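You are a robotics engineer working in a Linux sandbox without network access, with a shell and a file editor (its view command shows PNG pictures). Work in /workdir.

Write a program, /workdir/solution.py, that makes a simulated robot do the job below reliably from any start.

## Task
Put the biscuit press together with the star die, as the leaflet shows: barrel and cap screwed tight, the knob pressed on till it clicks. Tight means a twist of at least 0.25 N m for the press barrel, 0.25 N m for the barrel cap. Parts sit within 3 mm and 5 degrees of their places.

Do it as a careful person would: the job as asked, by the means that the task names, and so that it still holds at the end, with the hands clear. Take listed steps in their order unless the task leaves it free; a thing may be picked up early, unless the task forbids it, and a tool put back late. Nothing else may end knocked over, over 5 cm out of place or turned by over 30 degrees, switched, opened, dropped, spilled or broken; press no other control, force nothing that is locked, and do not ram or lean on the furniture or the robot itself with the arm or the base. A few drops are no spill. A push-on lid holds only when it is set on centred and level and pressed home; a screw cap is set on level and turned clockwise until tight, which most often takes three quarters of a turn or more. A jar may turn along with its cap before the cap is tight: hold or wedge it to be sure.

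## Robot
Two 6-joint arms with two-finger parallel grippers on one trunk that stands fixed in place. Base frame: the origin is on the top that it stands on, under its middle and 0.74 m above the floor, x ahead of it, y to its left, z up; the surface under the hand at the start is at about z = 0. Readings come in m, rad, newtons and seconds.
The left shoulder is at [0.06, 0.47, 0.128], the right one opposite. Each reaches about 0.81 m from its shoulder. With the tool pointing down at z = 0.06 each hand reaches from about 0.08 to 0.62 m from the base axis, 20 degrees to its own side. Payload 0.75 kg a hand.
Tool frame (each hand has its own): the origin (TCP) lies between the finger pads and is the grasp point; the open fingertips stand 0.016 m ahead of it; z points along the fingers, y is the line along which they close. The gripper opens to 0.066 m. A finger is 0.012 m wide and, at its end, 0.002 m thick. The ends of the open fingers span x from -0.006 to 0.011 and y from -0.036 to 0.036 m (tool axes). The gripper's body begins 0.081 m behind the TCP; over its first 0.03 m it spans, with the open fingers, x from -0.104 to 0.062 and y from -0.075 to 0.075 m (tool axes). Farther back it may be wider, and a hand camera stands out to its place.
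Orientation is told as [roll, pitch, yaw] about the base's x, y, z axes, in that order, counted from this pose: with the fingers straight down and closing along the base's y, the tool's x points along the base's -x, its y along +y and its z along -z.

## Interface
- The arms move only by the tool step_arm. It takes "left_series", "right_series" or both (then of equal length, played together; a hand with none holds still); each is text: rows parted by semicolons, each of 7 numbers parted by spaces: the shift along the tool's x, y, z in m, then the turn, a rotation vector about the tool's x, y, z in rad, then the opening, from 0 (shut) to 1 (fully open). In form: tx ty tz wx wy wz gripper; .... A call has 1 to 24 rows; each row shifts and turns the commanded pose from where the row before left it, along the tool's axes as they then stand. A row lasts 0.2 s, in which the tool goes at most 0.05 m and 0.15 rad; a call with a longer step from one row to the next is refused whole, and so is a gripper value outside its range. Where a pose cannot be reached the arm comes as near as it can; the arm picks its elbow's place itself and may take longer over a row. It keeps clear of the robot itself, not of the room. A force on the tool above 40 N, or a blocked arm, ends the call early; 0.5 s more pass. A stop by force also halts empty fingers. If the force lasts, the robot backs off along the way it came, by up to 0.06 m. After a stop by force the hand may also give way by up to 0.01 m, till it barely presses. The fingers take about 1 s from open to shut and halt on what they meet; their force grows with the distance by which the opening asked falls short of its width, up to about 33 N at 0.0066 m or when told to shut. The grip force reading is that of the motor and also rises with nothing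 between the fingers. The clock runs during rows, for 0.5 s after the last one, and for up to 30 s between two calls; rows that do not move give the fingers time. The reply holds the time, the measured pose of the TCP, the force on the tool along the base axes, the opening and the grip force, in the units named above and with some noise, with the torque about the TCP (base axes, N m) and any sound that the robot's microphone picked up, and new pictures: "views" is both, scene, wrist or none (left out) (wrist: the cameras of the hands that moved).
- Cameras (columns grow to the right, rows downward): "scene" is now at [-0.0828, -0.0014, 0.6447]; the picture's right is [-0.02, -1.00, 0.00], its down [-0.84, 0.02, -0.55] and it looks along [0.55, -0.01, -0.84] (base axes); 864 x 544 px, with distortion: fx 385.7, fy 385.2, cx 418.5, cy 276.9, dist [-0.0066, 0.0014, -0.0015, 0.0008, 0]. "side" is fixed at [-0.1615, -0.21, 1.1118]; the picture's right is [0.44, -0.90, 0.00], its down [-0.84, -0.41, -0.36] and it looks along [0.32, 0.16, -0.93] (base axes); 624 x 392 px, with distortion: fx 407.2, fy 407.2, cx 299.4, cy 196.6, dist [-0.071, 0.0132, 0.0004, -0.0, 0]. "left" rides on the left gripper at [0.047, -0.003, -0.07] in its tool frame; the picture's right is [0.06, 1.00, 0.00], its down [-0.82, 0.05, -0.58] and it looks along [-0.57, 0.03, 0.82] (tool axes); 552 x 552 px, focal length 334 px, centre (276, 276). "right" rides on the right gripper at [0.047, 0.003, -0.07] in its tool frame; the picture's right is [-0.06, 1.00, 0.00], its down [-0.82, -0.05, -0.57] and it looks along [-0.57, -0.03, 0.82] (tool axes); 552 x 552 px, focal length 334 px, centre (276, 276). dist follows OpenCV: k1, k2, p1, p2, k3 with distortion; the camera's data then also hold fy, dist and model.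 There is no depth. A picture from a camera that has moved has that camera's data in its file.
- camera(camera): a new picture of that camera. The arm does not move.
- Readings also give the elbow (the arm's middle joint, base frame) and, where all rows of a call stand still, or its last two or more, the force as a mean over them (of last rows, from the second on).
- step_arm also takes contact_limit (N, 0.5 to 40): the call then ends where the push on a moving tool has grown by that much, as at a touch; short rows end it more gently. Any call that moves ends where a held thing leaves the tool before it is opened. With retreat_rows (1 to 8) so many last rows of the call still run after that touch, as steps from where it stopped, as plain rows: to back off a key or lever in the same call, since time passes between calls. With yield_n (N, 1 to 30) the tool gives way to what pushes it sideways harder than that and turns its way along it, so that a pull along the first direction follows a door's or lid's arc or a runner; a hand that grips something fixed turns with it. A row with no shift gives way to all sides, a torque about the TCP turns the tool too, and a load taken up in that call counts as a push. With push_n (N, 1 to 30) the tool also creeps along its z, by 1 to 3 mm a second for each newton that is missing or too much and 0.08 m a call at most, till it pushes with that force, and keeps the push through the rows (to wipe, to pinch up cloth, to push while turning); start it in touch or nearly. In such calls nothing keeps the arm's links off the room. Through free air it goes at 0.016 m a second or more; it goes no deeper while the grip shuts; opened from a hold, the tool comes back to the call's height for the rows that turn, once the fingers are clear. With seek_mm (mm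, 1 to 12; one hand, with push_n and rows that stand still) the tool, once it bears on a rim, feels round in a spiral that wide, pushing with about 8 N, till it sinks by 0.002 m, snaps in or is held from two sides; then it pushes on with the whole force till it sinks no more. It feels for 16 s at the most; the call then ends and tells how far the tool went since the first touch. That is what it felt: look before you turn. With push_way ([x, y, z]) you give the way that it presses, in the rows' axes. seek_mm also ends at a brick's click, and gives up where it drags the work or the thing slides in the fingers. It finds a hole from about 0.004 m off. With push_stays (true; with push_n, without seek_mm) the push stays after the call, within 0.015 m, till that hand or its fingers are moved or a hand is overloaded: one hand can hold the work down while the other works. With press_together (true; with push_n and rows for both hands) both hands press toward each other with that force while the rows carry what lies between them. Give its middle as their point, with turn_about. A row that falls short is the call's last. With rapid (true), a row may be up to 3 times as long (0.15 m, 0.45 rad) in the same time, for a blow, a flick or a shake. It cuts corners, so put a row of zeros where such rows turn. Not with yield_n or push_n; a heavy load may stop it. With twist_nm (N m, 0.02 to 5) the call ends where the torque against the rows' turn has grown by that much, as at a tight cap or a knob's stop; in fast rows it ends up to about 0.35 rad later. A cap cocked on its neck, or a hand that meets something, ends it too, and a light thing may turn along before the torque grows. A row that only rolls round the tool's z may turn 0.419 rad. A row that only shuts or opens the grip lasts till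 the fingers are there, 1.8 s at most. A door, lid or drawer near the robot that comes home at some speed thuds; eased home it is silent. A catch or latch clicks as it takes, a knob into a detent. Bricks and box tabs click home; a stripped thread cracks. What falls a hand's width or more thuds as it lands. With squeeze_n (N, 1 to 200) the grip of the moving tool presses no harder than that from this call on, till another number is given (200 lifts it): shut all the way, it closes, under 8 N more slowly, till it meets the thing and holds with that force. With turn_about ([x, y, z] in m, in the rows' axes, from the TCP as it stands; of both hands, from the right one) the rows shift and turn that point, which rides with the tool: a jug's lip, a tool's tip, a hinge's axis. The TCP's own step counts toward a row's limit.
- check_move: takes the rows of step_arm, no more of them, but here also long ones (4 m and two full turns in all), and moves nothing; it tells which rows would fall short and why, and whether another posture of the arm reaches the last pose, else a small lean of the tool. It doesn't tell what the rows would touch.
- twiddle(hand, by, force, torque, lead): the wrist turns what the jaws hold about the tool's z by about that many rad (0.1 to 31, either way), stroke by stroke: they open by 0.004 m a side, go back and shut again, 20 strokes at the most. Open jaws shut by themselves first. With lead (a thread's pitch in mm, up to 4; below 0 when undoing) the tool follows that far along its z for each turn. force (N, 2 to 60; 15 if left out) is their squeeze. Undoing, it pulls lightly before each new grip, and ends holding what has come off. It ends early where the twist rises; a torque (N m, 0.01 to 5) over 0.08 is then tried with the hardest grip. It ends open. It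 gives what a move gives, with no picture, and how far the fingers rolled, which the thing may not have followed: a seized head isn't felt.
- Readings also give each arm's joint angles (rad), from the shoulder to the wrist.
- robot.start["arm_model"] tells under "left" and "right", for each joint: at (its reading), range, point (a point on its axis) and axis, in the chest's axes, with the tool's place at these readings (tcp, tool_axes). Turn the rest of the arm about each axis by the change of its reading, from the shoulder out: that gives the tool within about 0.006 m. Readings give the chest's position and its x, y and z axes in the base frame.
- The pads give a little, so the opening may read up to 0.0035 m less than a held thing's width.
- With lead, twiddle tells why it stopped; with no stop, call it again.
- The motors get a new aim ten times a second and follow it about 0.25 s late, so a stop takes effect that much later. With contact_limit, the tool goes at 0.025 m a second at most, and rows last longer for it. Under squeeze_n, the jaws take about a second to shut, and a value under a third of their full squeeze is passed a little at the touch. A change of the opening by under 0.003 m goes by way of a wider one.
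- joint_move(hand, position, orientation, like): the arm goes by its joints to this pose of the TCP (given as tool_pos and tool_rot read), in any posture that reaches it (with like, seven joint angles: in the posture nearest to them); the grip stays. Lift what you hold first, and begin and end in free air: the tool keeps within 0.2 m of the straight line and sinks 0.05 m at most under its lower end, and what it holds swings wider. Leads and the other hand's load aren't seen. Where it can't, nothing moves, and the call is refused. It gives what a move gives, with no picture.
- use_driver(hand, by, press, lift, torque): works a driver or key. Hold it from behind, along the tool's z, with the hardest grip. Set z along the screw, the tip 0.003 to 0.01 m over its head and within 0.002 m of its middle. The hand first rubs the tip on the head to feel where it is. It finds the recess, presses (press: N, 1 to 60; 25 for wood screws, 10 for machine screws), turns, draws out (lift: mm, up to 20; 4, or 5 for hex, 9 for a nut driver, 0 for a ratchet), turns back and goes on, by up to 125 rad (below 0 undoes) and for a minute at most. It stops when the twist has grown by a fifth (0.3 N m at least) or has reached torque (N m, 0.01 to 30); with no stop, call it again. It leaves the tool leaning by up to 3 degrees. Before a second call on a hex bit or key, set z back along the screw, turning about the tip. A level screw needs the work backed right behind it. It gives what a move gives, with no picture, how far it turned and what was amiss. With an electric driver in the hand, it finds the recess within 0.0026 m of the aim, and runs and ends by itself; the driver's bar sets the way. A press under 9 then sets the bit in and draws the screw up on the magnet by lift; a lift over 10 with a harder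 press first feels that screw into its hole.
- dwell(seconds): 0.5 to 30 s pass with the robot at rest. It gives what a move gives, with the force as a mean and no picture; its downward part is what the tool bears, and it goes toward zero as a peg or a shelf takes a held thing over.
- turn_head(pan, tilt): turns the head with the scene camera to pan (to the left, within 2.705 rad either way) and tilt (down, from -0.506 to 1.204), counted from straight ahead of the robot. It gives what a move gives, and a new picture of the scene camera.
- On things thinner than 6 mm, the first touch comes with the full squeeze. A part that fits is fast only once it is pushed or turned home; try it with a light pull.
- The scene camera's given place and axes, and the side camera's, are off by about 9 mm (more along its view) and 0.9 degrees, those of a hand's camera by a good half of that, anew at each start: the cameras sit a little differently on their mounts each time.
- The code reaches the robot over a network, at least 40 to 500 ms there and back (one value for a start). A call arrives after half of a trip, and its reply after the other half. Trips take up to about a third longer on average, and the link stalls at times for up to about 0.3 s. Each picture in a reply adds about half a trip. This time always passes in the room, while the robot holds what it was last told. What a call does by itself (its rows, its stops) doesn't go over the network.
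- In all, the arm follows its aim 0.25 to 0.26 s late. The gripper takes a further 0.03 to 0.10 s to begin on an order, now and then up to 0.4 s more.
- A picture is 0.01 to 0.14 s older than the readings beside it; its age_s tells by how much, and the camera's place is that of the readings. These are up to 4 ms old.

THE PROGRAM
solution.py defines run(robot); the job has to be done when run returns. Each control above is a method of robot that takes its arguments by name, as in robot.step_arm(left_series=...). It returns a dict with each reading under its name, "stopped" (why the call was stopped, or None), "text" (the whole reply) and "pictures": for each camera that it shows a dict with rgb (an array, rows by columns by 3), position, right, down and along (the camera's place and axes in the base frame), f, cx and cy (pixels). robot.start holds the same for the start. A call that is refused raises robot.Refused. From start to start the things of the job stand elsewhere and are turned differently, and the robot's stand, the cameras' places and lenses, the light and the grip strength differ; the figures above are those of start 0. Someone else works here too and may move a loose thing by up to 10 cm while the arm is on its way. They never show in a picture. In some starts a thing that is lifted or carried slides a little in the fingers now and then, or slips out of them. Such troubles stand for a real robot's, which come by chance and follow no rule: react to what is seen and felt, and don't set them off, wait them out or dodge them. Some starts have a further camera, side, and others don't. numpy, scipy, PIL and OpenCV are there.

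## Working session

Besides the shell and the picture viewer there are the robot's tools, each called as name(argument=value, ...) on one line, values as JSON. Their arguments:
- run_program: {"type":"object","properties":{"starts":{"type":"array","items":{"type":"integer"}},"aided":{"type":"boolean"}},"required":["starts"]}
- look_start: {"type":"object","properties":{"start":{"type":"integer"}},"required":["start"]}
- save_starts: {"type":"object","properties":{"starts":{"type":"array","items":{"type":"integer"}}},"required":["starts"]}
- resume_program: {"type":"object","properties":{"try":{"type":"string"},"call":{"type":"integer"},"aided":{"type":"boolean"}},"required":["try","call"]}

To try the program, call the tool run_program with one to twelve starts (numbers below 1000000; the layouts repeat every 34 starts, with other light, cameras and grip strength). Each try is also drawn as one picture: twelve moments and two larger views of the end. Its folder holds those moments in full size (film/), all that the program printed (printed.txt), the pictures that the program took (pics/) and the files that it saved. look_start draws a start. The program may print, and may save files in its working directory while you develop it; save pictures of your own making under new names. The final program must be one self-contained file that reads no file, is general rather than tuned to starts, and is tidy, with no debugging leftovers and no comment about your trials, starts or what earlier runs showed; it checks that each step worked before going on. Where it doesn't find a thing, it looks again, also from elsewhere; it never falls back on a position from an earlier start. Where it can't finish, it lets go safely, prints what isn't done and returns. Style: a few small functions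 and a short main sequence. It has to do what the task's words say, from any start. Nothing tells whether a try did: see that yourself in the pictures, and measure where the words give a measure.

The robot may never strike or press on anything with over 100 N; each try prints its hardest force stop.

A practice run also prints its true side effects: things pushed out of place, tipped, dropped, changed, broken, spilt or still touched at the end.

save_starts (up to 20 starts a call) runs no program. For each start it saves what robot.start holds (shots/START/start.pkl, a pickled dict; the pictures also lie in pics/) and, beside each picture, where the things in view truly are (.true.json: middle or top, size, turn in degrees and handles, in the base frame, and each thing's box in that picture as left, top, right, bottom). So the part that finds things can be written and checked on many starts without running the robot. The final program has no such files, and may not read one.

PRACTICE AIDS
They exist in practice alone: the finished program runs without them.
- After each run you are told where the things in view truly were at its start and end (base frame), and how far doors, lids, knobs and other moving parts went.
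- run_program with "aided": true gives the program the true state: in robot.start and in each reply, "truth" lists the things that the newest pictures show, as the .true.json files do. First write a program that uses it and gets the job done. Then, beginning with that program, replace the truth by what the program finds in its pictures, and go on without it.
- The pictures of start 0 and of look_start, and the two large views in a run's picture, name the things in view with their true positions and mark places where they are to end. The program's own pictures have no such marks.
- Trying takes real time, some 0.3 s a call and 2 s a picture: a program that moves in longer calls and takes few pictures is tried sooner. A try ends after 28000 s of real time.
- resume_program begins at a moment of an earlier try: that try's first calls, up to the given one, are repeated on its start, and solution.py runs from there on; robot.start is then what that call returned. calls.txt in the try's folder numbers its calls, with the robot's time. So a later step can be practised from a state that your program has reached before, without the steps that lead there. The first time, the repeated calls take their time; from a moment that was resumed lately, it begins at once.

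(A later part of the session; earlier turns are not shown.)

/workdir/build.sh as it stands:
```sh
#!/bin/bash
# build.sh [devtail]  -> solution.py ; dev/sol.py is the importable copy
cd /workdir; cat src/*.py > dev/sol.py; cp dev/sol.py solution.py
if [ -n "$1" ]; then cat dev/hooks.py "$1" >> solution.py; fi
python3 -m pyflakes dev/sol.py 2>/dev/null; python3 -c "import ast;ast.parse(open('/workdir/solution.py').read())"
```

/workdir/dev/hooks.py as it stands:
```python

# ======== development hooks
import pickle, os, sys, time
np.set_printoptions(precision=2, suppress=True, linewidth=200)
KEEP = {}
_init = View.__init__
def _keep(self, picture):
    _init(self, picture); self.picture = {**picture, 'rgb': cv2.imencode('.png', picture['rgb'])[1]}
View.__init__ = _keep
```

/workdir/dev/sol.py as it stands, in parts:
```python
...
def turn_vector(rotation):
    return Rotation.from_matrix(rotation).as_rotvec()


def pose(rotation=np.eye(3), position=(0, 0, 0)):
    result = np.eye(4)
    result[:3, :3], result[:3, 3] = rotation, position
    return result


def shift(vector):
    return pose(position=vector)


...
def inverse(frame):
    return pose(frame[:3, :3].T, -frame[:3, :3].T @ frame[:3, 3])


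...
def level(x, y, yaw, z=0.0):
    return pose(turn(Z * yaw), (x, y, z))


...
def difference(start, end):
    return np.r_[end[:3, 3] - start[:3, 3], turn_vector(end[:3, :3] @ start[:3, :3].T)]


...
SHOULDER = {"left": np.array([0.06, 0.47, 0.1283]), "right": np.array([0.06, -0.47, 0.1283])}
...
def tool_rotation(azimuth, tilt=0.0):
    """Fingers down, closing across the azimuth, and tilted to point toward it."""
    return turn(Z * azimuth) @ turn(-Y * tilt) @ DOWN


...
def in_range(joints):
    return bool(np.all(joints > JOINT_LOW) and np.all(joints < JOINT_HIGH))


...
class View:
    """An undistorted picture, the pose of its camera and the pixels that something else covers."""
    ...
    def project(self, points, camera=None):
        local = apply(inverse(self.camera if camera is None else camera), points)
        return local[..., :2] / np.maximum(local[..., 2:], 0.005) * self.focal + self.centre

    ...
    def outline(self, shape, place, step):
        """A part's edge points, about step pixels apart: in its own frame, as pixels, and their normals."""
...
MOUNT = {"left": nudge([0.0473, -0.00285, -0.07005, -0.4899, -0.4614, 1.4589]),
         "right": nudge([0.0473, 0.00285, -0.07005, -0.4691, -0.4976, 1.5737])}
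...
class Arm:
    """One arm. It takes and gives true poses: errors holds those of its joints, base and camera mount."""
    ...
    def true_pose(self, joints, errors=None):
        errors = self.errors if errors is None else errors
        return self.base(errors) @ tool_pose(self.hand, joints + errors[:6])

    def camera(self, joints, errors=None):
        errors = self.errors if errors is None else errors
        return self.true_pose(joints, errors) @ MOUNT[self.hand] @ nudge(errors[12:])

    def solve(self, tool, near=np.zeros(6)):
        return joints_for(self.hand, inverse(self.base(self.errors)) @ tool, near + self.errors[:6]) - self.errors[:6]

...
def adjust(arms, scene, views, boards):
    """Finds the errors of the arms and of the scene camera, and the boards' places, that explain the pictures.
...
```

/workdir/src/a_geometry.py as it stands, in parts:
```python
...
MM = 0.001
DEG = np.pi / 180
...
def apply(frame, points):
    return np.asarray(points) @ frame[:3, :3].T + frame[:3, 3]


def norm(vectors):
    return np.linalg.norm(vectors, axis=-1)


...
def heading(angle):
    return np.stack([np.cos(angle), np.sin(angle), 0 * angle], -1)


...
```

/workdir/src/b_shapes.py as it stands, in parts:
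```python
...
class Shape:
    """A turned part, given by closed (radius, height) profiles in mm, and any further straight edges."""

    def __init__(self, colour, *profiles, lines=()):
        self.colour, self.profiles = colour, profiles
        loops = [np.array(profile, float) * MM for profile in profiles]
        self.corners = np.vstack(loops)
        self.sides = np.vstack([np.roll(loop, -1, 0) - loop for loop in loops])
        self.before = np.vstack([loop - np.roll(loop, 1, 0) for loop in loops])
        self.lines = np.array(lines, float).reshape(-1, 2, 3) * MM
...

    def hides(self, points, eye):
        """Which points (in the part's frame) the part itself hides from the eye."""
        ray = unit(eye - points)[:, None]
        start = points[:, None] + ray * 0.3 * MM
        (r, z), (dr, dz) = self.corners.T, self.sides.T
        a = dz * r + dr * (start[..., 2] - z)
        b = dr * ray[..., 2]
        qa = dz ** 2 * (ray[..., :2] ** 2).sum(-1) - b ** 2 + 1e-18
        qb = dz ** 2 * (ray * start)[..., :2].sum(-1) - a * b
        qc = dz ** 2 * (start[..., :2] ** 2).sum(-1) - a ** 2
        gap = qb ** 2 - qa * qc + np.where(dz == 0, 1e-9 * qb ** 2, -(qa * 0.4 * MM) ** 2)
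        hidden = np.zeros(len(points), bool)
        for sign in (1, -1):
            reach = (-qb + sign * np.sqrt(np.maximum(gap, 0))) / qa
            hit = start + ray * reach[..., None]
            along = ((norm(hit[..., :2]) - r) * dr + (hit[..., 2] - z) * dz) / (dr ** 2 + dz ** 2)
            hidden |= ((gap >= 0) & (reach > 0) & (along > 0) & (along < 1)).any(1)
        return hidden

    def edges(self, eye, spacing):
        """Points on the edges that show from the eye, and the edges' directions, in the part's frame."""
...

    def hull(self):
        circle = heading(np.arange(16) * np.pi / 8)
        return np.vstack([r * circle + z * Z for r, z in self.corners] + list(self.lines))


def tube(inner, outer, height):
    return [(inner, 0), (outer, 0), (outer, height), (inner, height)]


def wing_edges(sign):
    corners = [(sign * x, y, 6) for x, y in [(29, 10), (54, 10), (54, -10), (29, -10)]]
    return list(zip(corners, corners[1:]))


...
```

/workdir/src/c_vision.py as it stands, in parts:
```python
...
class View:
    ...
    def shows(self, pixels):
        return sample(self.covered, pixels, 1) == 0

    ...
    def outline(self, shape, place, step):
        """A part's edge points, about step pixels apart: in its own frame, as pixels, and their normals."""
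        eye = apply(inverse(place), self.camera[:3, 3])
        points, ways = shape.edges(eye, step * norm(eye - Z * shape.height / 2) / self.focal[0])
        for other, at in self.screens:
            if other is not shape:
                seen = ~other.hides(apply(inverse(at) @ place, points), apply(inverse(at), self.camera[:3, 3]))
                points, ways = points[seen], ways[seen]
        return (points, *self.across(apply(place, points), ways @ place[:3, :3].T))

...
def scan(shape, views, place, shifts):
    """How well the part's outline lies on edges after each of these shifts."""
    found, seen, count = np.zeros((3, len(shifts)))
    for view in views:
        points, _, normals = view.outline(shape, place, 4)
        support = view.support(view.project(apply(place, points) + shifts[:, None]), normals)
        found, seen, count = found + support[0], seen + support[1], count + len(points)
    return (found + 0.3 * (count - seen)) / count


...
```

run_program(starts=[9,12,13,14,19,25,28,32], aided=true)

```text
start 9: the program ran to its end; ended at 115 s after 104 calls; force stops 0; side effects: none; picture: runs/032_start9/film.png
truly, at the start (base frame, m): die ring middle [0.354, -0.02, 0.009], turned 74.0 degrees; star die middle [0.278, -0.185, 0.019], turned 90.0 degrees; plunger middle [0.094, 0.251, 0.078], turned 42.0 degrees; finger grip middle [0.388, -0.16, 0.019], turned -90.0 degrees; stop sleeve middle [0.486, -0.348, 0.012], turned 165.0 degrees; press barrel middle [0.385, 0.081, 0.055], turned -171.0 degrees; barrel cap middle [0.335, 0.191, 0.016], turned -16.0 degrees; plunger knob middle [0.231, 0.364, 0.015], turned -154.0 degrees; flower die middle [0.278, -0.11, 0.019], turned 90.0 degrees; die board middle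 [0.338, -0.185, 0.008], turned -90.0 degrees; barrel board middle [0.338, 0.22, 0.004], turned -90.0 degrees; ribbon die middle [0.278, -0.26, 0.019], turned 90.0 degrees; press leaflet middle [0.567, 0.073, 0.133], turned -88.0 degrees
truly, at the end (base frame, m): die ring middle [0.354, -0.02, 0.009], turned 74.0 degrees; star die middle [0.278, -0.185, 0.019], turned 90.0 degrees; plunger middle [0.094, 0.251, 0.078], turned 42.0 degrees; finger grip middle [0.388, -0.16, 0.019], turned -90.0 degrees; stop sleeve middle [0.486, -0.348, 0.012], turned 165.0 degrees; press barrel middle [0.385, 0.081, 0.055], turned -171.0 degrees; barrel cap middle [0.335, 0.191, 0.016], turned -16.0 degrees; plunger knob middle [0.231, 0.364, 0.015], turned -154.0 degrees; ribbon die middle [0.278, -0.26, 0.019], turned 90.0 degrees; yellow t-shirt middle [0.3, -0.693, 0.011]; barrel board middle [0.338, 0.22, 0.004], turned -90.0 degrees; die board middle [0.338, -0.185, 0.008], turned -90.0 degrees; red t-shirt middle [0.09, -0.693, 0.011]
[np.float64(0.13467180728409672), np.float64(0.13932919501641705), np.float64(0.04868674278036458)]
[[ 342.25 -185.56    0.25]
 [ 340.66  218.79    0.25]] [([0.338, -0.185, 0.008], -90.0), ([0.338, 0.22, 0.004], -90.0)] 25
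[ 31.7    1.7   -3.32 -94.26  -9.5   45.61   0.16   2.61  -0.46  -7.96  -1.99   1.27   4.17  -1.4   -2.76  -3.07   2.06   1.91]
[ -1.98   5.22   2.51  18.14 -39.21  48.12  -1.74  -2.54   0.57   5.69  -4.09  -0.08   0.1    4.96   3.82  -8.04   5.61   5.42]

start 12: the program ran to its end; ended at 114 s after 105 calls; force stops 0; side effects: none; picture: runs/032_start12/film.png
truly, at the start (base frame, m): die ring middle [0.373, -0.101, 0.009], turned 160.0 degrees; star die middle [0.278, -0.285, 0.019], turned 90.0 degrees; plunger middle [0.194, 0.021, 0.078], turned 92.0 degrees; finger grip middle [0.388, -0.26, 0.019], turned -90.0 degrees; stop sleeve middle [0.467, -0.392, 0.012], turned 93.0 degrees; press barrel middle [0.278, 0.124, 0.063], turned 9.0 degrees; barrel cap middle [0.227, 0.261, 0.008], turned 36.0 degrees; plunger knob middle [0.171, -0.181, 0.015], turned -70.0 degrees; barrel board middle [0.338, 0.12, 0.004], turned -90.0 degrees; flower die middle [0.278, -0.21, 0.019], turned 90.0 degrees; press leaflet middle [0.575, -0.048, 0.133], turned -84.0 degrees; die board middle [0.338, -0.285, 0.008], turned -90.0 degrees; ribbon die middle [0.278, -0.36, 0.019], turned 90.0 degrees
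truly, at the end (base frame, m): die ring middle [0.373, -0.101, 0.009], turned 160.0 degrees; star die middle [0.278, -0.285, 0.019], turned 90.0 degrees; plunger middle [0.194, 0.021, 0.078], turned 92.0 degrees; finger grip middle [0.388, -0.26, 0.019], turned -90.0 degrees; stop sleeve middle [0.467, -0.392, 0.012], turned 93.0 degrees; press barrel middle [0.278, 0.124, 0.063], turned 9.0 degrees; barrel cap middle [0.227, 0.261, 0.008], turned 36.0 degrees; plunger knob middle [0.171, -0.181, 0.015], turned -70.0 degrees; ribbon die middle [0.278, -0.36, 0.019], turned 90.0 degrees; die board middle [0.338, -0.285, 0.008], turned -90.0 degrees; flower die middle [0.278, -0.21, 0.019], turned 90.0 degrees; yellow t-shirt middle [0.3, -0.793, 0.011]
[np.float64(0.13438796996605687), np.float64(0.1402060985538302), np.float64(0.07406592368738844)]
[[ 339.86 -285.13    0.  ]
 [ 340.05  119.42   -0.04]] [([0.338, -0.285, 0.008], -90.0), ([0.338, 0.12, 0.004], -90.0)] 25
[  9.15   7.12   0.17 -31.65 -12.8  -65.48  -0.31   1.24   0.21  -1.28  -8.27   0.37   0.91  -2.66   2.14   4.15  -4.57  -5.47]
[ -9.38  -4.47  -4.95  32.18 -11.05  41.98  -1.56  -2.08  -0.31   0.62   4.65  -0.38   0.05   1.16  -4.36  -0.07   1.73   2.52]

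start 13: the program ran to its end; ended at 138 s after 112 calls; force stops 0; side effects: none; picture: runs/032_start13/film.png
truly, at the start (base frame, m): die ring middle [0.298, -0.071, 0.009], turned -85.0 degrees; star die middle [0.178, -0.285, 0.019], turned 90.0 degrees; plunger middle [0.103, -0.13, 0.078], turned -176.0 degrees; finger grip middle [0.288, -0.26, 0.019], turned -90.0 degrees; stop sleeve middle [0.224, -0.418, 0.009], turned 0.0 degrees; press barrel middle [0.047, 0.142, 0.055], turned 60.0 degrees; barrel cap middle [0.245, 0.281, 0.008], turned 89.0 degrees; plunger knob middle [0.13, 0.017, 0.015], turned 152.0 degrees; press leaflet middle [0.489, -0.076, 0.133], turned -81.0 degrees; barrel board middle [0.238, 0.12, 0.004], turned -90.0 degrees; die board middle [0.238, -0.285, 0.008], turned -90.0 degrees; ribbon die middle [0.178, -0.36, 0.019], turned 90.0 degrees; flower die middle [0.178, -0.21, 0.019], turned 90.0 degrees
truly, at the end (base frame, m): die ring middle [0.298, -0.071, 0.009], turned -85.0 degrees; star die middle [0.178, -0.285, 0.019], turned 90.0 degrees; plunger middle [0.103, -0.13, 0.078], turned -176.0 degrees; finger grip middle [0.288, -0.26, 0.019], turned -90.0 degrees; stop sleeve middle [0.224, -0.418, 0.009], turned 0.0 degrees; press barrel middle [0.047, 0.142, 0.055], turned 60.0 degrees; barrel cap middle [0.245, 0.281, 0.008], turned 89.0 degrees; plunger knob middle [0.13, 0.017, 0.015], turned 152.0 degrees; ribbon die middle [0.178, -0.36, 0.019], turned 90.0 degrees; die board middle [0.238, -0.285, 0.008], turned -90.0 degrees; flower die middle [0.178, -0.21, 0.019], turned 90.0 degrees; yellow t-shirt middle [0.2, -0.793, 0.011]
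[np.float64(0.13430881499623226), np.float64(0.1307016611065061), np.float64(0.07292509078656909)]
[[ 239.29 -284.88    0.34]
 [ 236.91  120.      0.38]] [([0.238, -0.285, 0.008], -90.0), ([0.238, 0.12, 0.004], -90.0)] 25
[ 13.21   4.32  -0.99 -24.3   27.08 -48.52   1.23   0.15   0.19  -2.44  -4.16   0.53   0.43  -2.75   1.67  -4.29   2.89   0.42]
[  4.47   3.05   2.18   2.15 -13.27 -22.26   0.39  -1.23   0.45   1.23  -3.08   0.18   0.95   0.08  -0.11   1.28  -0.25  -1.09]

start 14: the program ran to its end; ended at 107 s after 103 calls; force stops 0; side effects: none; picture: runs/032_start14/film.png
truly, at the start (base frame, m): die ring middle [0.239, 0.034, 0.009], turned -119.0 degrees; star die middle [0.178, -0.185, 0.019], turned 90.0 degrees; plunger middle [0.074, 0.252, 0.078], turned 113.0 degrees; finger grip middle [0.288, -0.16, 0.019], turned -90.0 degrees; stop sleeve middle [0.362, -0.272, 0.009], turned -86.0 degrees; press barrel middle [0.298, 0.357, 0.025], turned -177.0 degrees; barrel cap middle [0.143, 0.036, 0.008], turned 107.0 degrees; plunger knob middle [0.094, 0.145, 0.015], turned -146.0 degrees; flower die middle [0.178, -0.11, 0.019], turned 90.0 degrees; die board middle [0.238, -0.185, 0.008], turned -90.0 degrees; ribbon die middle [0.178, -0.26, 0.019], turned 90.0 degrees; press leaflet middle [0.48, 0.031, 0.133], turned -89.0 degrees; barrel board middle [0.238, 0.211, 0.004], turned -86.0 degrees
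truly, at the end (base frame, m): die ring middle [0.239, 0.034, 0.009], turned -119.0 degrees; star die middle [0.178, -0.185, 0.019], turned 90.0 degrees; plunger middle [0.074, 0.252, 0.078], turned 113.0 degrees; finger grip middle [0.288, -0.16, 0.019], turned -90.0 degrees; stop sleeve middle [0.362, -0.272, 0.009], turned -86.0 degrees; press barrel middle [0.298, 0.357, 0.025], turned -177.0 degrees; barrel cap middle [0.143, 0.036, 0.008], turned 107.0 degrees; plunger knob middle [0.094, 0.145, 0.015], turned -146.0 degrees; ribbon die middle [0.178, -0.26, 0.019], turned 90.0 degrees; yellow t-shirt middle [0.2, -0.693, 0.011]; barrel board middle [0.238, 0.211, 0.004], turned -86.0 degrees; die board middle [0.238, -0.185, 0.008], turned -90.0 degrees
[np.float64(0.12860608100573434), np.float64(0.13133716582948574), np.float64(0.05625915527100157)]
[[ 235.64 -184.99    0.13]
 [ 234.6   210.86    3.96]] [([0.238, -0.185, 0.008], -90.0), ([0.238, 0.211, 0.004], -86.0)] 25
[ 11.45  -4.32   9.67 -35.17   0.69 -43.16  -0.73   1.88   0.93  -5.14   2.52   0.46  -1.07  -1.09   3.79   4.86  -5.02  -4.63]
[  2.41   6.79  -3.02  -0.98  -2.95 -18.33  -2.14  -1.2    0.66   3.53  -1.55   0.1   -3.01  -5.31  -8.89   3.18   8.91   6.39]

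start 19: the program ran to its end; ended at 125 s after 105 calls; force stops 0; side effects: none; picture: runs/032_start19/film.png
truly, at the start (base frame, m): die ring middle [0.295, 0.003, 0.009], turned 166.0 degrees; star die middle [0.228, -0.235, 0.019], turned 90.0 degrees; plunger middle [0.064, 0.26, 0.013], turned -76.0 degrees; finger grip middle [0.338, -0.21, 0.019], turned -90.0 degrees; stop sleeve middle [0.282, -0.293, 0.02], turned -170.0 degrees; press barrel middle [0.317, 0.329, 0.055], turned -111.0 degrees; barrel cap middle [0.178, 0.129, 0.014], turned 7.0 degrees; plunger knob middle [0.453, 0.279, 0.015], turned -174.0 degrees; flower die middle [0.228, -0.16, 0.019], turned 90.0 degrees; barrel board middle [0.288, 0.182, 0.004], turned -88.0 degrees; die board middle [0.288, -0.235, 0.008], turned -90.0 degrees; press leaflet middle [0.539, -0.068, 0.133], turned -81.0 degrees; ribbon die middle [0.228, -0.31, 0.019], turned 90.0 degrees
truly, at the end (base frame, m): die ring middle [0.295, 0.003, 0.009], turned 166.0 degrees; star die middle [0.228, -0.235, 0.019], turned 90.0 degrees; plunger middle [0.064, 0.26, 0.013], turned -76.0 degrees; finger grip middle [0.338, -0.21, 0.019], turned -90.0 degrees; stop sleeve middle [0.282, -0.293, 0.02], turned -170.0 degrees; press barrel middle [0.317, 0.329, 0.055], turned -111.0 degrees; barrel cap middle [0.178, 0.129, 0.014], turned 7.0 degrees; plunger knob middle [0.453, 0.279, 0.015], turned -174.0 degrees; ribbon die middle [0.228, -0.31, 0.019], turned 90.0 degrees; die board middle [0.288, -0.235, 0.008], turned -90.0 degrees; yellow t-shirt middle [0.25, -0.743, 0.011]; barrel board middle [0.288, 0.182, 0.004], turned -88.0 degrees; flower die middle [0.228, -0.16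, 0.019], turned 90.0 degrees
[np.float64(0.1761322021463204), np.float64(0.10698008537091475), np.float64(0.06589877605120557)]
[[ 293.53 -232.58    0.59]
 [ 288.79  184.63    2.29]] [([0.288, -0.235, 0.008], -90.0), ([0.288, 0.182, 0.004], -88.0)] 25
[ 18.3  -13.84   6.83 -23.65  -0.57 -67.17  -0.59   0.33  -0.87  -0.03   5.7    0.73  -4.16  -2.4    5.56 -10.74  -5.01  -4.66]
[ 20.59  -9.07 -11.27 -38.43 -24.16  33.62   0.21   2.02  -1.64   0.81  11.62   0.82   5.17   2.2   -3.33  -1.94  -2.51  -1.91]

start 25: the program ran to its end; ended at 124 s after 104 calls; force stops 0; side effects: none; picture: runs/032_start25/film.png
truly, at the start (base frame, m): die ring middle [0.201, 0.064, 0.009], turned 74.0 degrees; star die middle [0.278, -0.185, 0.019], turned 90.0 degrees; plunger middle [0.348, 0.182, 0.086], turned 8.0 degrees; finger grip middle [0.388, -0.16, 0.019], turned -90.0 degrees; stop sleeve middle [0.512, -0.266, 0.012], turned 175.0 degrees; press barrel middle [0.476, 0.345, 0.026], turned 145.0 degrees; barrel cap middle [0.232, 0.267, 0.015], turned 124.0 degrees; plunger knob middle [0.437, 0.366, 0.015], turned 174.0 degrees; flower die middle [0.278, -0.11, 0.019], turned 90.0 degrees; die board middle [0.338, -0.185, 0.008], turned -90.0 degrees; ribbon die middle [0.278, -0.26, 0.019], turned 90.0 degrees; barrel board middle [0.338, 0.22, 0.004], turned -90.0 degrees; press leaflet middle [0.592, 0.114, 0.133], turned -95.0 degrees
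truly, at the end (base frame, m): die ring middle [0.201, 0.064, 0.009], turned 74.0 degrees; star die middle [0.278, -0.185, 0.019], turned 90.0 degrees; plunger middle [0.348, 0.182, 0.086], turned 8.0 degrees; finger grip middle [0.388, -0.16, 0.019], turned -90.0 degrees; stop sleeve middle [0.512, -0.266, 0.012], turned 175.0 degrees; press barrel middle [0.476, 0.345, 0.026], turned 145.0 degrees; barrel cap middle [0.232, 0.267, 0.015], turned 124.0 degrees; plunger knob middle [0.437, 0.366, 0.015], turned 174.0 degrees; ribbon die middle [0.278, -0.26, 0.019], turned 90.0 degrees; yellow t-shirt middle [0.3, -0.693, 0.011]; barrel board middle [0.338, 0.22, 0.004], turned -90.0 degrees; die board middle [0.338, -0.185, 0.008], turned -90.0 degrees; red t-shirt middle [0.09, -0.693, 0.011]
[np.float64(0.12104916572234697), np.float64(0.1092622280102281), np.float64(0.057521343228633115)]
[[ 342.17 -184.25    0.13]
 [ 340.96  219.44    0.16]] [([0.338, -0.185, 0.008], -90.0), ([0.338, 0.22, 0.004], -90.0)] 25
[ 22.36  -5.69   1.89 -64.92 -22.27 -19.46  -1.77   1.59  -1.49  -2.49  -2.86   0.89  -0.3   -3.65  -1.07  -0.38   1.41   0.45]
[-18.3   13.21  -7.43  63.01 -19.75 -24.84  -1.71  -1.97   0.61   2.46  -9.01  -0.73   2.62  -0.91   7.31  -7.66  10.98   6.33]

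start 28: the program ran to its end; ended at 136 s after 103 calls; force stops 0; side effects: none; picture: runs/032_start28/film.png
truly, at the start (base frame, m): die ring middle [0.32, -0.066, 0.009], turned 92.0 degrees; star die middle [0.228, -0.235, 0.019], turned 90.0 degrees; plunger middle [0.207, -0.072, 0.078], turned 152.0 degrees; finger grip middle [0.338, -0.21, 0.019], turned -90.0 degrees; stop sleeve middle [0.275, -0.206, 0.02], turned -179.0 degrees; press barrel middle [0.304, -0.01, 0.035], turned -102.0 degrees; barrel cap middle [0.101, 0.217, 0.008], turned -21.0 degrees; plunger knob middle [0.206, 0.33, 0.015], turned -43.0 degrees; flower die middle [0.228, -0.16, 0.019], turned 90.0 degrees; barrel board middle [0.288, 0.17, 0.004], turned -90.0 degrees; die board middle [0.288, -0.235, 0.008], turned -90.0 degrees; press leaflet middle [0.535, -0.055, 0.133], turned -85.0 degrees; ribbon die middle [0.228, -0.31, 0.019], turned 90.0 degrees
truly, at the end (base frame, m): die ring middle [0.32, -0.066, 0.009], turned 92.0 degrees; star die middle [0.228, -0.235, 0.019], turned 90.0 degrees; plunger middle [0.207, -0.072, 0.078], turned 152.0 degrees; finger grip middle [0.338, -0.21, 0.019], turned -90.0 degrees; stop sleeve middle [0.275, -0.206, 0.02], turned -179.0 degrees; press barrel middle [0.304, -0.01, 0.035], turned -102.0 degrees; barrel cap middle [0.101, 0.217, 0.008], turned -21.0 degrees; plunger knob middle [0.206, 0.33, 0.015], turned -43.0 degrees; ribbon die middle [0.228, -0.31, 0.019], turned 90.0 degrees; die board middle [0.288, -0.235, 0.008], turned -90.0 degrees; yellow t-shirt middle [0.25, -0.743, 0.011]; barrel board middle [0.288, 0.17, 0.004], turned -90.0 degrees; flower die middle [0.228, -0.16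, 0.019], turned 90.0 degrees
[np.float64(0.1268140077564498), np.float64(0.11667680740126052), np.float64(0.07030117511420814)]
[[ 288.29 -234.76    0.41]
 [ 285.59  170.24    0.35]] [([0.288, -0.235, 0.008], -90.0), ([0.288, 0.17, 0.004], -90.0)] 25
[ 18.1    0.85  -0.17 -41.04  27.06  14.45   1.06   0.79  -0.48  -2.98  -1.52   0.72  -0.38  -1.8    0.59   1.99   3.59   3.06]
[ 29.15   5.38  -7.33 -71.57  -5.09  -1.02  -0.13   1.74  -0.47  -7.81  -4.87   1.17  -0.35   5.88   5.41  13.33   3.33   2.38]

start 32: the program ran to its end; ended at 138 s after 105 calls; force stops 0; side effects: none; picture: runs/032_start32/film.png
truly, at the start (base frame, m): die ring middle [0.316, -0.033, 0.009], turned 59.0 degrees; star die middle [0.228, -0.235, 0.019], turned 90.0 degrees; plunger middle [0.234, -0.027, 0.078], turned 40.0 degrees; finger grip middle [0.338, -0.21, 0.019], turned -90.0 degrees; stop sleeve middle [0.179, -0.096, 0.012], turned 58.0 degrees; press barrel middle [0.425, -0.014, 0.025], turned 1.0 degrees; barrel cap middle [0.234, 0.316, 0.008], turned -58.0 degrees; plunger knob middle [0.202, 0.156, 0.023], turned -138.0 degrees; flower die middle [0.228, -0.16, 0.019], turned 90.0 degrees; die board middle [0.288, -0.235, 0.008], turned -90.0 degrees; barrel board middle [0.288, 0.17, 0.004], turned -90.0 degrees; press leaflet middle [0.542, -0.031, 0.133], turned -89.0 degrees; ribbon die middle [0.228, -0.31, 0.019], turned 90.0 degrees
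truly, at the end (base frame, m): die ring middle [0.316, -0.033, 0.009], turned 59.0 degrees; star die middle [0.228, -0.235, 0.019], turned 90.0 degrees; plunger middle [0.234, -0.027, 0.078], turned 40.0 degrees; finger grip middle [0.338, -0.21, 0.019], turned -90.0 degrees; stop sleeve middle [0.179, -0.096, 0.012], turned 58.0 degrees; press barrel middle [0.425, -0.014, 0.025], turned 1.0 degrees; barrel cap middle [0.234, 0.316, 0.008], turned -58.0 degrees; plunger knob middle [0.202, 0.156, 0.023], turned -138.0 degrees; ribbon die middle [0.228, -0.31, 0.019], turned 90.0 degrees; die board middle [0.288, -0.235, 0.008], turned -90.0 degrees; yellow t-shirt middle [0.25, -0.743, 0.011]; flower die middle [0.228, -0.16, 0.019], turned 90.0 degrees; barrel board middle [0.288, 0.17, 0.004], turned -90.0 degrees
[np.float64(0.09407734870583451), np.float64(0.11623919009925314), np.float64(0.046037673947984026)]
[[ 291.97 -235.83   -0.23]
 [ 293.72  170.     -0.29]] [([0.288, -0.235, 0.008], -90.0), ([0.288, 0.17, 0.004], -90.0)] 25
[-12.52   7.98   2.47  17.22 -40.95  55.76   0.44   1.64  -0.02  -2.53  -7.13  -0.5   -4.94  -0.23  -3.16  -4.15   3.13   5.09]
[-23.35  -0.71  -5.46  59.71   0.64  -2.04   1.58  -2.4   -0.16   3.76   2.58  -0.93  -0.07  -2.68  -0.38   5.51  -1.87  -1.36]
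```

```bash
cd /workdir
cat > dev/off.py <<'EOF'
import sys,pickle,glob,os,time;sys.path.insert(0,'/workdir/dev')
from sol import *
np.set_printoptions(precision=2,suppress=True,linewidth=200)
def mk(p): return View({**p,'rgb':cv2.imdecode(p['rgb'],1)})
def load(k,redo=False):
    f=sorted(glob.glob(f'/workdir/runs/*_start{k}/data.pkl'))[-1];D=pickle.load(open(f,'rb'));scene=mk(D['scene']);views=[]
    arms=[Arm(None,h,{}) for h in('left','right')]
    for vs in D['views']:
        views.append([])
        for p,q,c in vs:
            v=mk(p);v.joints=q;v.covered=np.unpackbits(c).reshape(552,552).astype(np.float32);views[-1].append(v)
    allv=[scene]+views[0]+views[1];c=f[:-4]+'_cal.pkl'
    if redo or not os.path.exists(c):
        b,m=adjust(arms,scene,views,D['boards0']);pickle.dump((b,[a.errors for a in arms],[v.camera for v in allv]),open(c,'wb'))
    b,e,cams=pickle.load(open(c,'rb'))
    for a,x in zip(arms,e):a.errors=x
    for v,x in zip(allv,cams):v.camera=x
    T=D['truth'];tb=np.array([T[n]['centre'] for n in('die board','barrel board')])[:,:2]
    d=b[1,:2]-b[0,:2];e=tb[1]-tb[0];yaw=np.arctan2(*d[::-1])-np.arctan2(*e[::-1]);G=level(*b[:,:2].mean(0),yaw)@level(*-tb.mean(0),0)
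    return arms,b,allv,T,G
def draw(view,items,step=4,s=1):
    im=np.ascontiguousarray(np.clip(view.rgb,0,255).astype(np.uint8)[...,::-1]);im=cv2.resize(im,None,fx=s,fy=s,interpolation=cv2.INTER_CUBIC)
    for it in items:
        px=view.outline(*it,step)[1] if isinstance(it,tuple) else view.project(it)
        for u in px: cv2.circle(im,tuple(np.round((np.clip(u,-999,1999)+.5)*s*16-8).astype(int)),12,(255,0,255),-1,cv2.LINE_AA,4)
    return im
EOF
cat > dev/t4.py <<'EOF'
from off import *
C=pickle.load(open('/workdir/dev/cal.pkl','rb'));rng=np.random.default_rng(0)
for k in(0,9,12):
    t=time.time();arms,b,views,T,G=load(k)
    for arm in arms:
        c=C[k,arm.hand];ref=Arm(None,arm.hand,{});B=shift(-SHOULDER[arm.hand])@shift(c['bias'])@c['B']@shift(SHOULDER[arm.hand]);M=inverse(MOUNT[arm.hand])@c['M']
        ref.errors=np.r_[c['off'],B[:3,3],turn_vector(B[:3,:3]),M[:3,3],turn_vector(M[:3,:3])];E=[];F=[]
        for _ in range(200):
            q=arm.solve(pose(tool_rotation(rng.uniform(0,6.28),rng.uniform(-.3,.3)),[rng.uniform(.05,.45),np.sign(SHOULDER[arm.hand][1])*rng.uniform(0,.4),rng.uniform(.02,.15)]))
            if in_range(q):E.append(difference(G@ref.true_pose(q),arm.true_pose(q))*1e3);F.append(difference(G@ref.camera(q),arm.camera(q))*1e3)
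        print(k,arm.hand,'tool',np.mean(E,0),np.std(E,0),'cam',np.mean(F,0),np.std(F,0).max().round(2))
ims=[]
for k in(13,25,28,32):
    arms,b,views,T,G=load(k);ims.append(cv2.resize(draw(views[0],[])[:,100:764],None,fx=1,fy=1))
cv2.imwrite('/workdir/v/m.png',np.vstack([np.hstack(ims[:2]),np.hstack(ims[2:])]))
EOF
cd dev && time python3 t4.py
```

```text
0 left tool [ 0.65 -0.28 -1.05 -0.89  2.64  4.57] [0.13 0.23 0.27 0.38 0.42 0.4 ] cam [ 0.78 -0.28 -0.08 -0.76  2.54  1.66] 1.22
0 right tool [-0.23  0.26 -0.41 -0.9   0.11 -3.06] [0.27 0.07 0.19 0.67 0.38 0.21] cam [-0.25  0.34 -0.13 -0.87 -0.03 -1.2 ] 1.09
9 left tool [ 0.95 -0.83 -0.34 -1.54  2.    1.81] [0.14 0.26 0.52 0.4  0.45 0.76] cam [ 1.09 -0.75  0.51 -1.48  1.96  0.72] 1.34
9 right tool [-0.14  0.48 -0.01  0.51  1.36 -3.89] [0.08 0.08 0.24 0.59 1.05 0.16] cam [-0.05  0.45 -0.16  0.52  1.32 -0.93] 1.7
12 left tool [-0.03  0.09  0.34  2.55  1.82  3.67] [0.08 0.12 0.32 0.51 0.95 0.26] cam [ 0.1  -0.08  0.27  2.56  1.84  0.11] 2.03
12 right tool [  0.18   0.45  -0.03   0.81   1.93 -11.1 ] [0.14 0.14 0.17 1.53 1.49 0.21] cam [ 0.36  0.4   0.26  0.88  1.99 -0.02] 0.9
real	0m53.331s
user	0m53.276s
sys	0m0.264s
```

View /workdir/v/m.png

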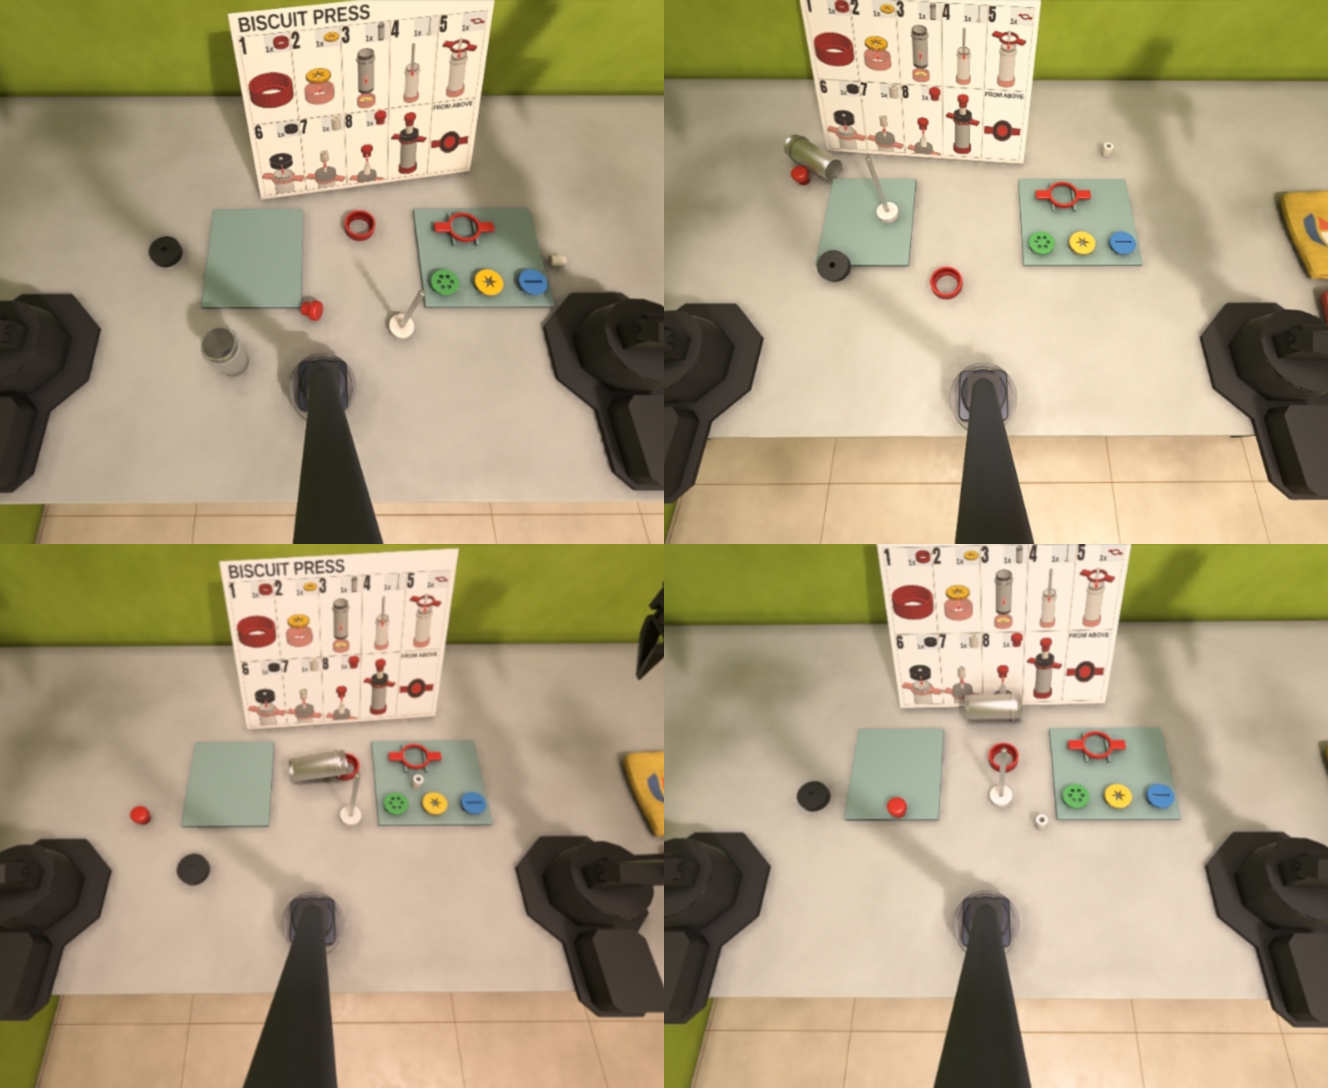

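```bash
cd /workdir && python3 - <<'EOF'
s=open('src/b_shapes.py').read()
a=s.index('    """A turned part, given');b=s.index("    def hides")
s=s[:a]+'''    """A turned part, given by a closed (radius, height) profile in mm and any further straight edges.

    tilts are the angles of its axis, in degrees, at which it may come to lie.
    """

    def __init__(self, colour, profile, tilts=(), lines=()):
        self.colour, self.tilts = colour, tilts
        self.corners = np.array(profile, float).reshape(-1, 2) * MM
        self.sides = np.roll(self.corners, -1, 0) - self.corners
        self.before = np.roll(self.sides, 1, 0)
        self.lines = np.array(lines, float).reshape(-1, 2, 3) * MM
        self.hull = np.vstack([r * heading(np.arange(16) * np.pi / 8) + z * Z for r, z in self.corners] + list(self.lines))
        self.middle = Z * self.hull[:, 2].max() / 2
        self.reach = norm(self.hull - self.middle).max()

'''+s[b:]
a=s.index("\n    def hull(self)");b=s.index("\n\ndef tube")
s=s[:a]+s[b:]
a=s.index("def wing_edges")
s=s[:a]+'''def chain(*points):
    return list(zip(points, points[1:]))


WINGS = [line for s in (1, -1) for line in chain((29 * s, 10, 6), (54 * s, 10, 6), (54 * s, -10, 6), (29 * s, -10, 6))]
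SHAPES = {
    "ring": Shape("red", [(18.75, 0), (28.1, 0), (28.1, 18), (24.5, 18), (24.5, 4), (18.75, 4)], (12,)),
    "die": Shape("yellow", tube(0, 23.7, 4.5), (15,)),
    "barrel": Shape("plain", [(21.9, 0), (23.3, 0), (23.9, 0.8), (23.9, 92), (27.4, 92), (27.4, 95), (23.9, 95),
                              (23.9, 109.2), (23.2, 110), (21.9, 110)], (88, 78, 98)),
    "plunger": Shape("plain", [(0, 0), (20.4, 0), (20.4, 12.5), (4.45, 12.5), (4.45, 153), (2.9, 155), (0, 155)],
                     (96, 89)),
    "grip": Shape("red", tube(24.5, 30, 6), lines=WINGS),
    "cap": Shape("black", [(24.5, 0), (27.7, 0), (27.7, 16), (5.1, 16), (5.1, 12), (24.5, 12)], (12,)),
    "sleeve": Shape("plain", tube(4.9, 10.1, 24), (90,)),
    "knob": Shape("red", [(4.5, 0), (11, 0), (11, 14), (15, 15.5), (16.7, 18.3), (16.7, 25), (15.4, 27.8), (13, 29),
                          (0, 29), (0, 12), (4.5, 12)], (74, 90)),
    "flower die": Shape("green", tube(0, 23.7, 4.5)),
    "ribbon die": Shape("blue", tube(0, 23.7, 4.5)),
}
LEAFLET = Shape("plain", [], lines=chain((0, 210, 0), (193, 210, 265), (193, -210, 265), (0, -210, 0), (0, 210, 0)))
'''
open('src/b_shapes.py','w').write(s)
s=open('src/c_vision.py').read()
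s=s.replace("norm(eye - Z * shape.height / 2)","norm(eye - shape.middle)").replace("return (found + 0.3 * (count - seen)) / count","return (found + 0.3 * (count - seen)) / np.maximum(count, 1)")
open('src/c_vision.py','w').write(s)
EOF
./build.sh; cat > dev/t5.py <<'EOF'
from off import *
ims=[]
for k in(13,32):
    arms,b,views,T,G=load(k);l=T['press leaflet'];P=G@level(*l['centre'][:2],(l['yaw']+90)*DEG)@shift(-X*.0965)
    pts=apply(P,np.linspace([0,.21,0],[0,-.21,0],30))
    n=[(v.shows(v.outline(LEAFLET,P,4)[1]).sum(),i) for i,v in enumerate(views)][1:];v=views[max(n)[1]]
    ims+= [draw(views[0],[(LEAFLET,P)])[:276,200:752],draw(v,[(LEAFLET,P)])[:]]
    print(T['plunger knob'],T['stop sleeve'])
cv2.imwrite('/workdir/v/m.png',np.hstack([np.vstack(ims[:2]),np.vstack(ims[2:])]))
EOF
cd dev; python3 t5.py
```

```text
{'name': 'plunger knob', 'centre': [0.13, 0.017, 0.015], 'size': [0.034, 0.034, 0.029], 'yaw': 152.0, 'tilt': 72, 'foot_top_z': [-0.011, 0.041]} {'name': 'stop sleeve', 'centre': [0.224, -0.418, 0.009], 'size': [0.02, 0.02, 0.024], 'yaw': 0.0, 'tilt': 90, 'foot_top_z': [-0.004, 0.022]}
{'name': 'plunger knob', 'centre': [0.202, 0.156, 0.023], 'size': [0.034, 0.034, 0.029], 'yaw': -138.0, 'tilt': 0, 'foot_top_z': [0.008, 0.037]} {'name': 'stop sleeve', 'centre': [0.179, -0.096, 0.012], 'size': [0.02, 0.02, 0.024], 'yaw': 58.0, 'tilt': 0, 'foot_top_z': [0.0, 0.024]}
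```

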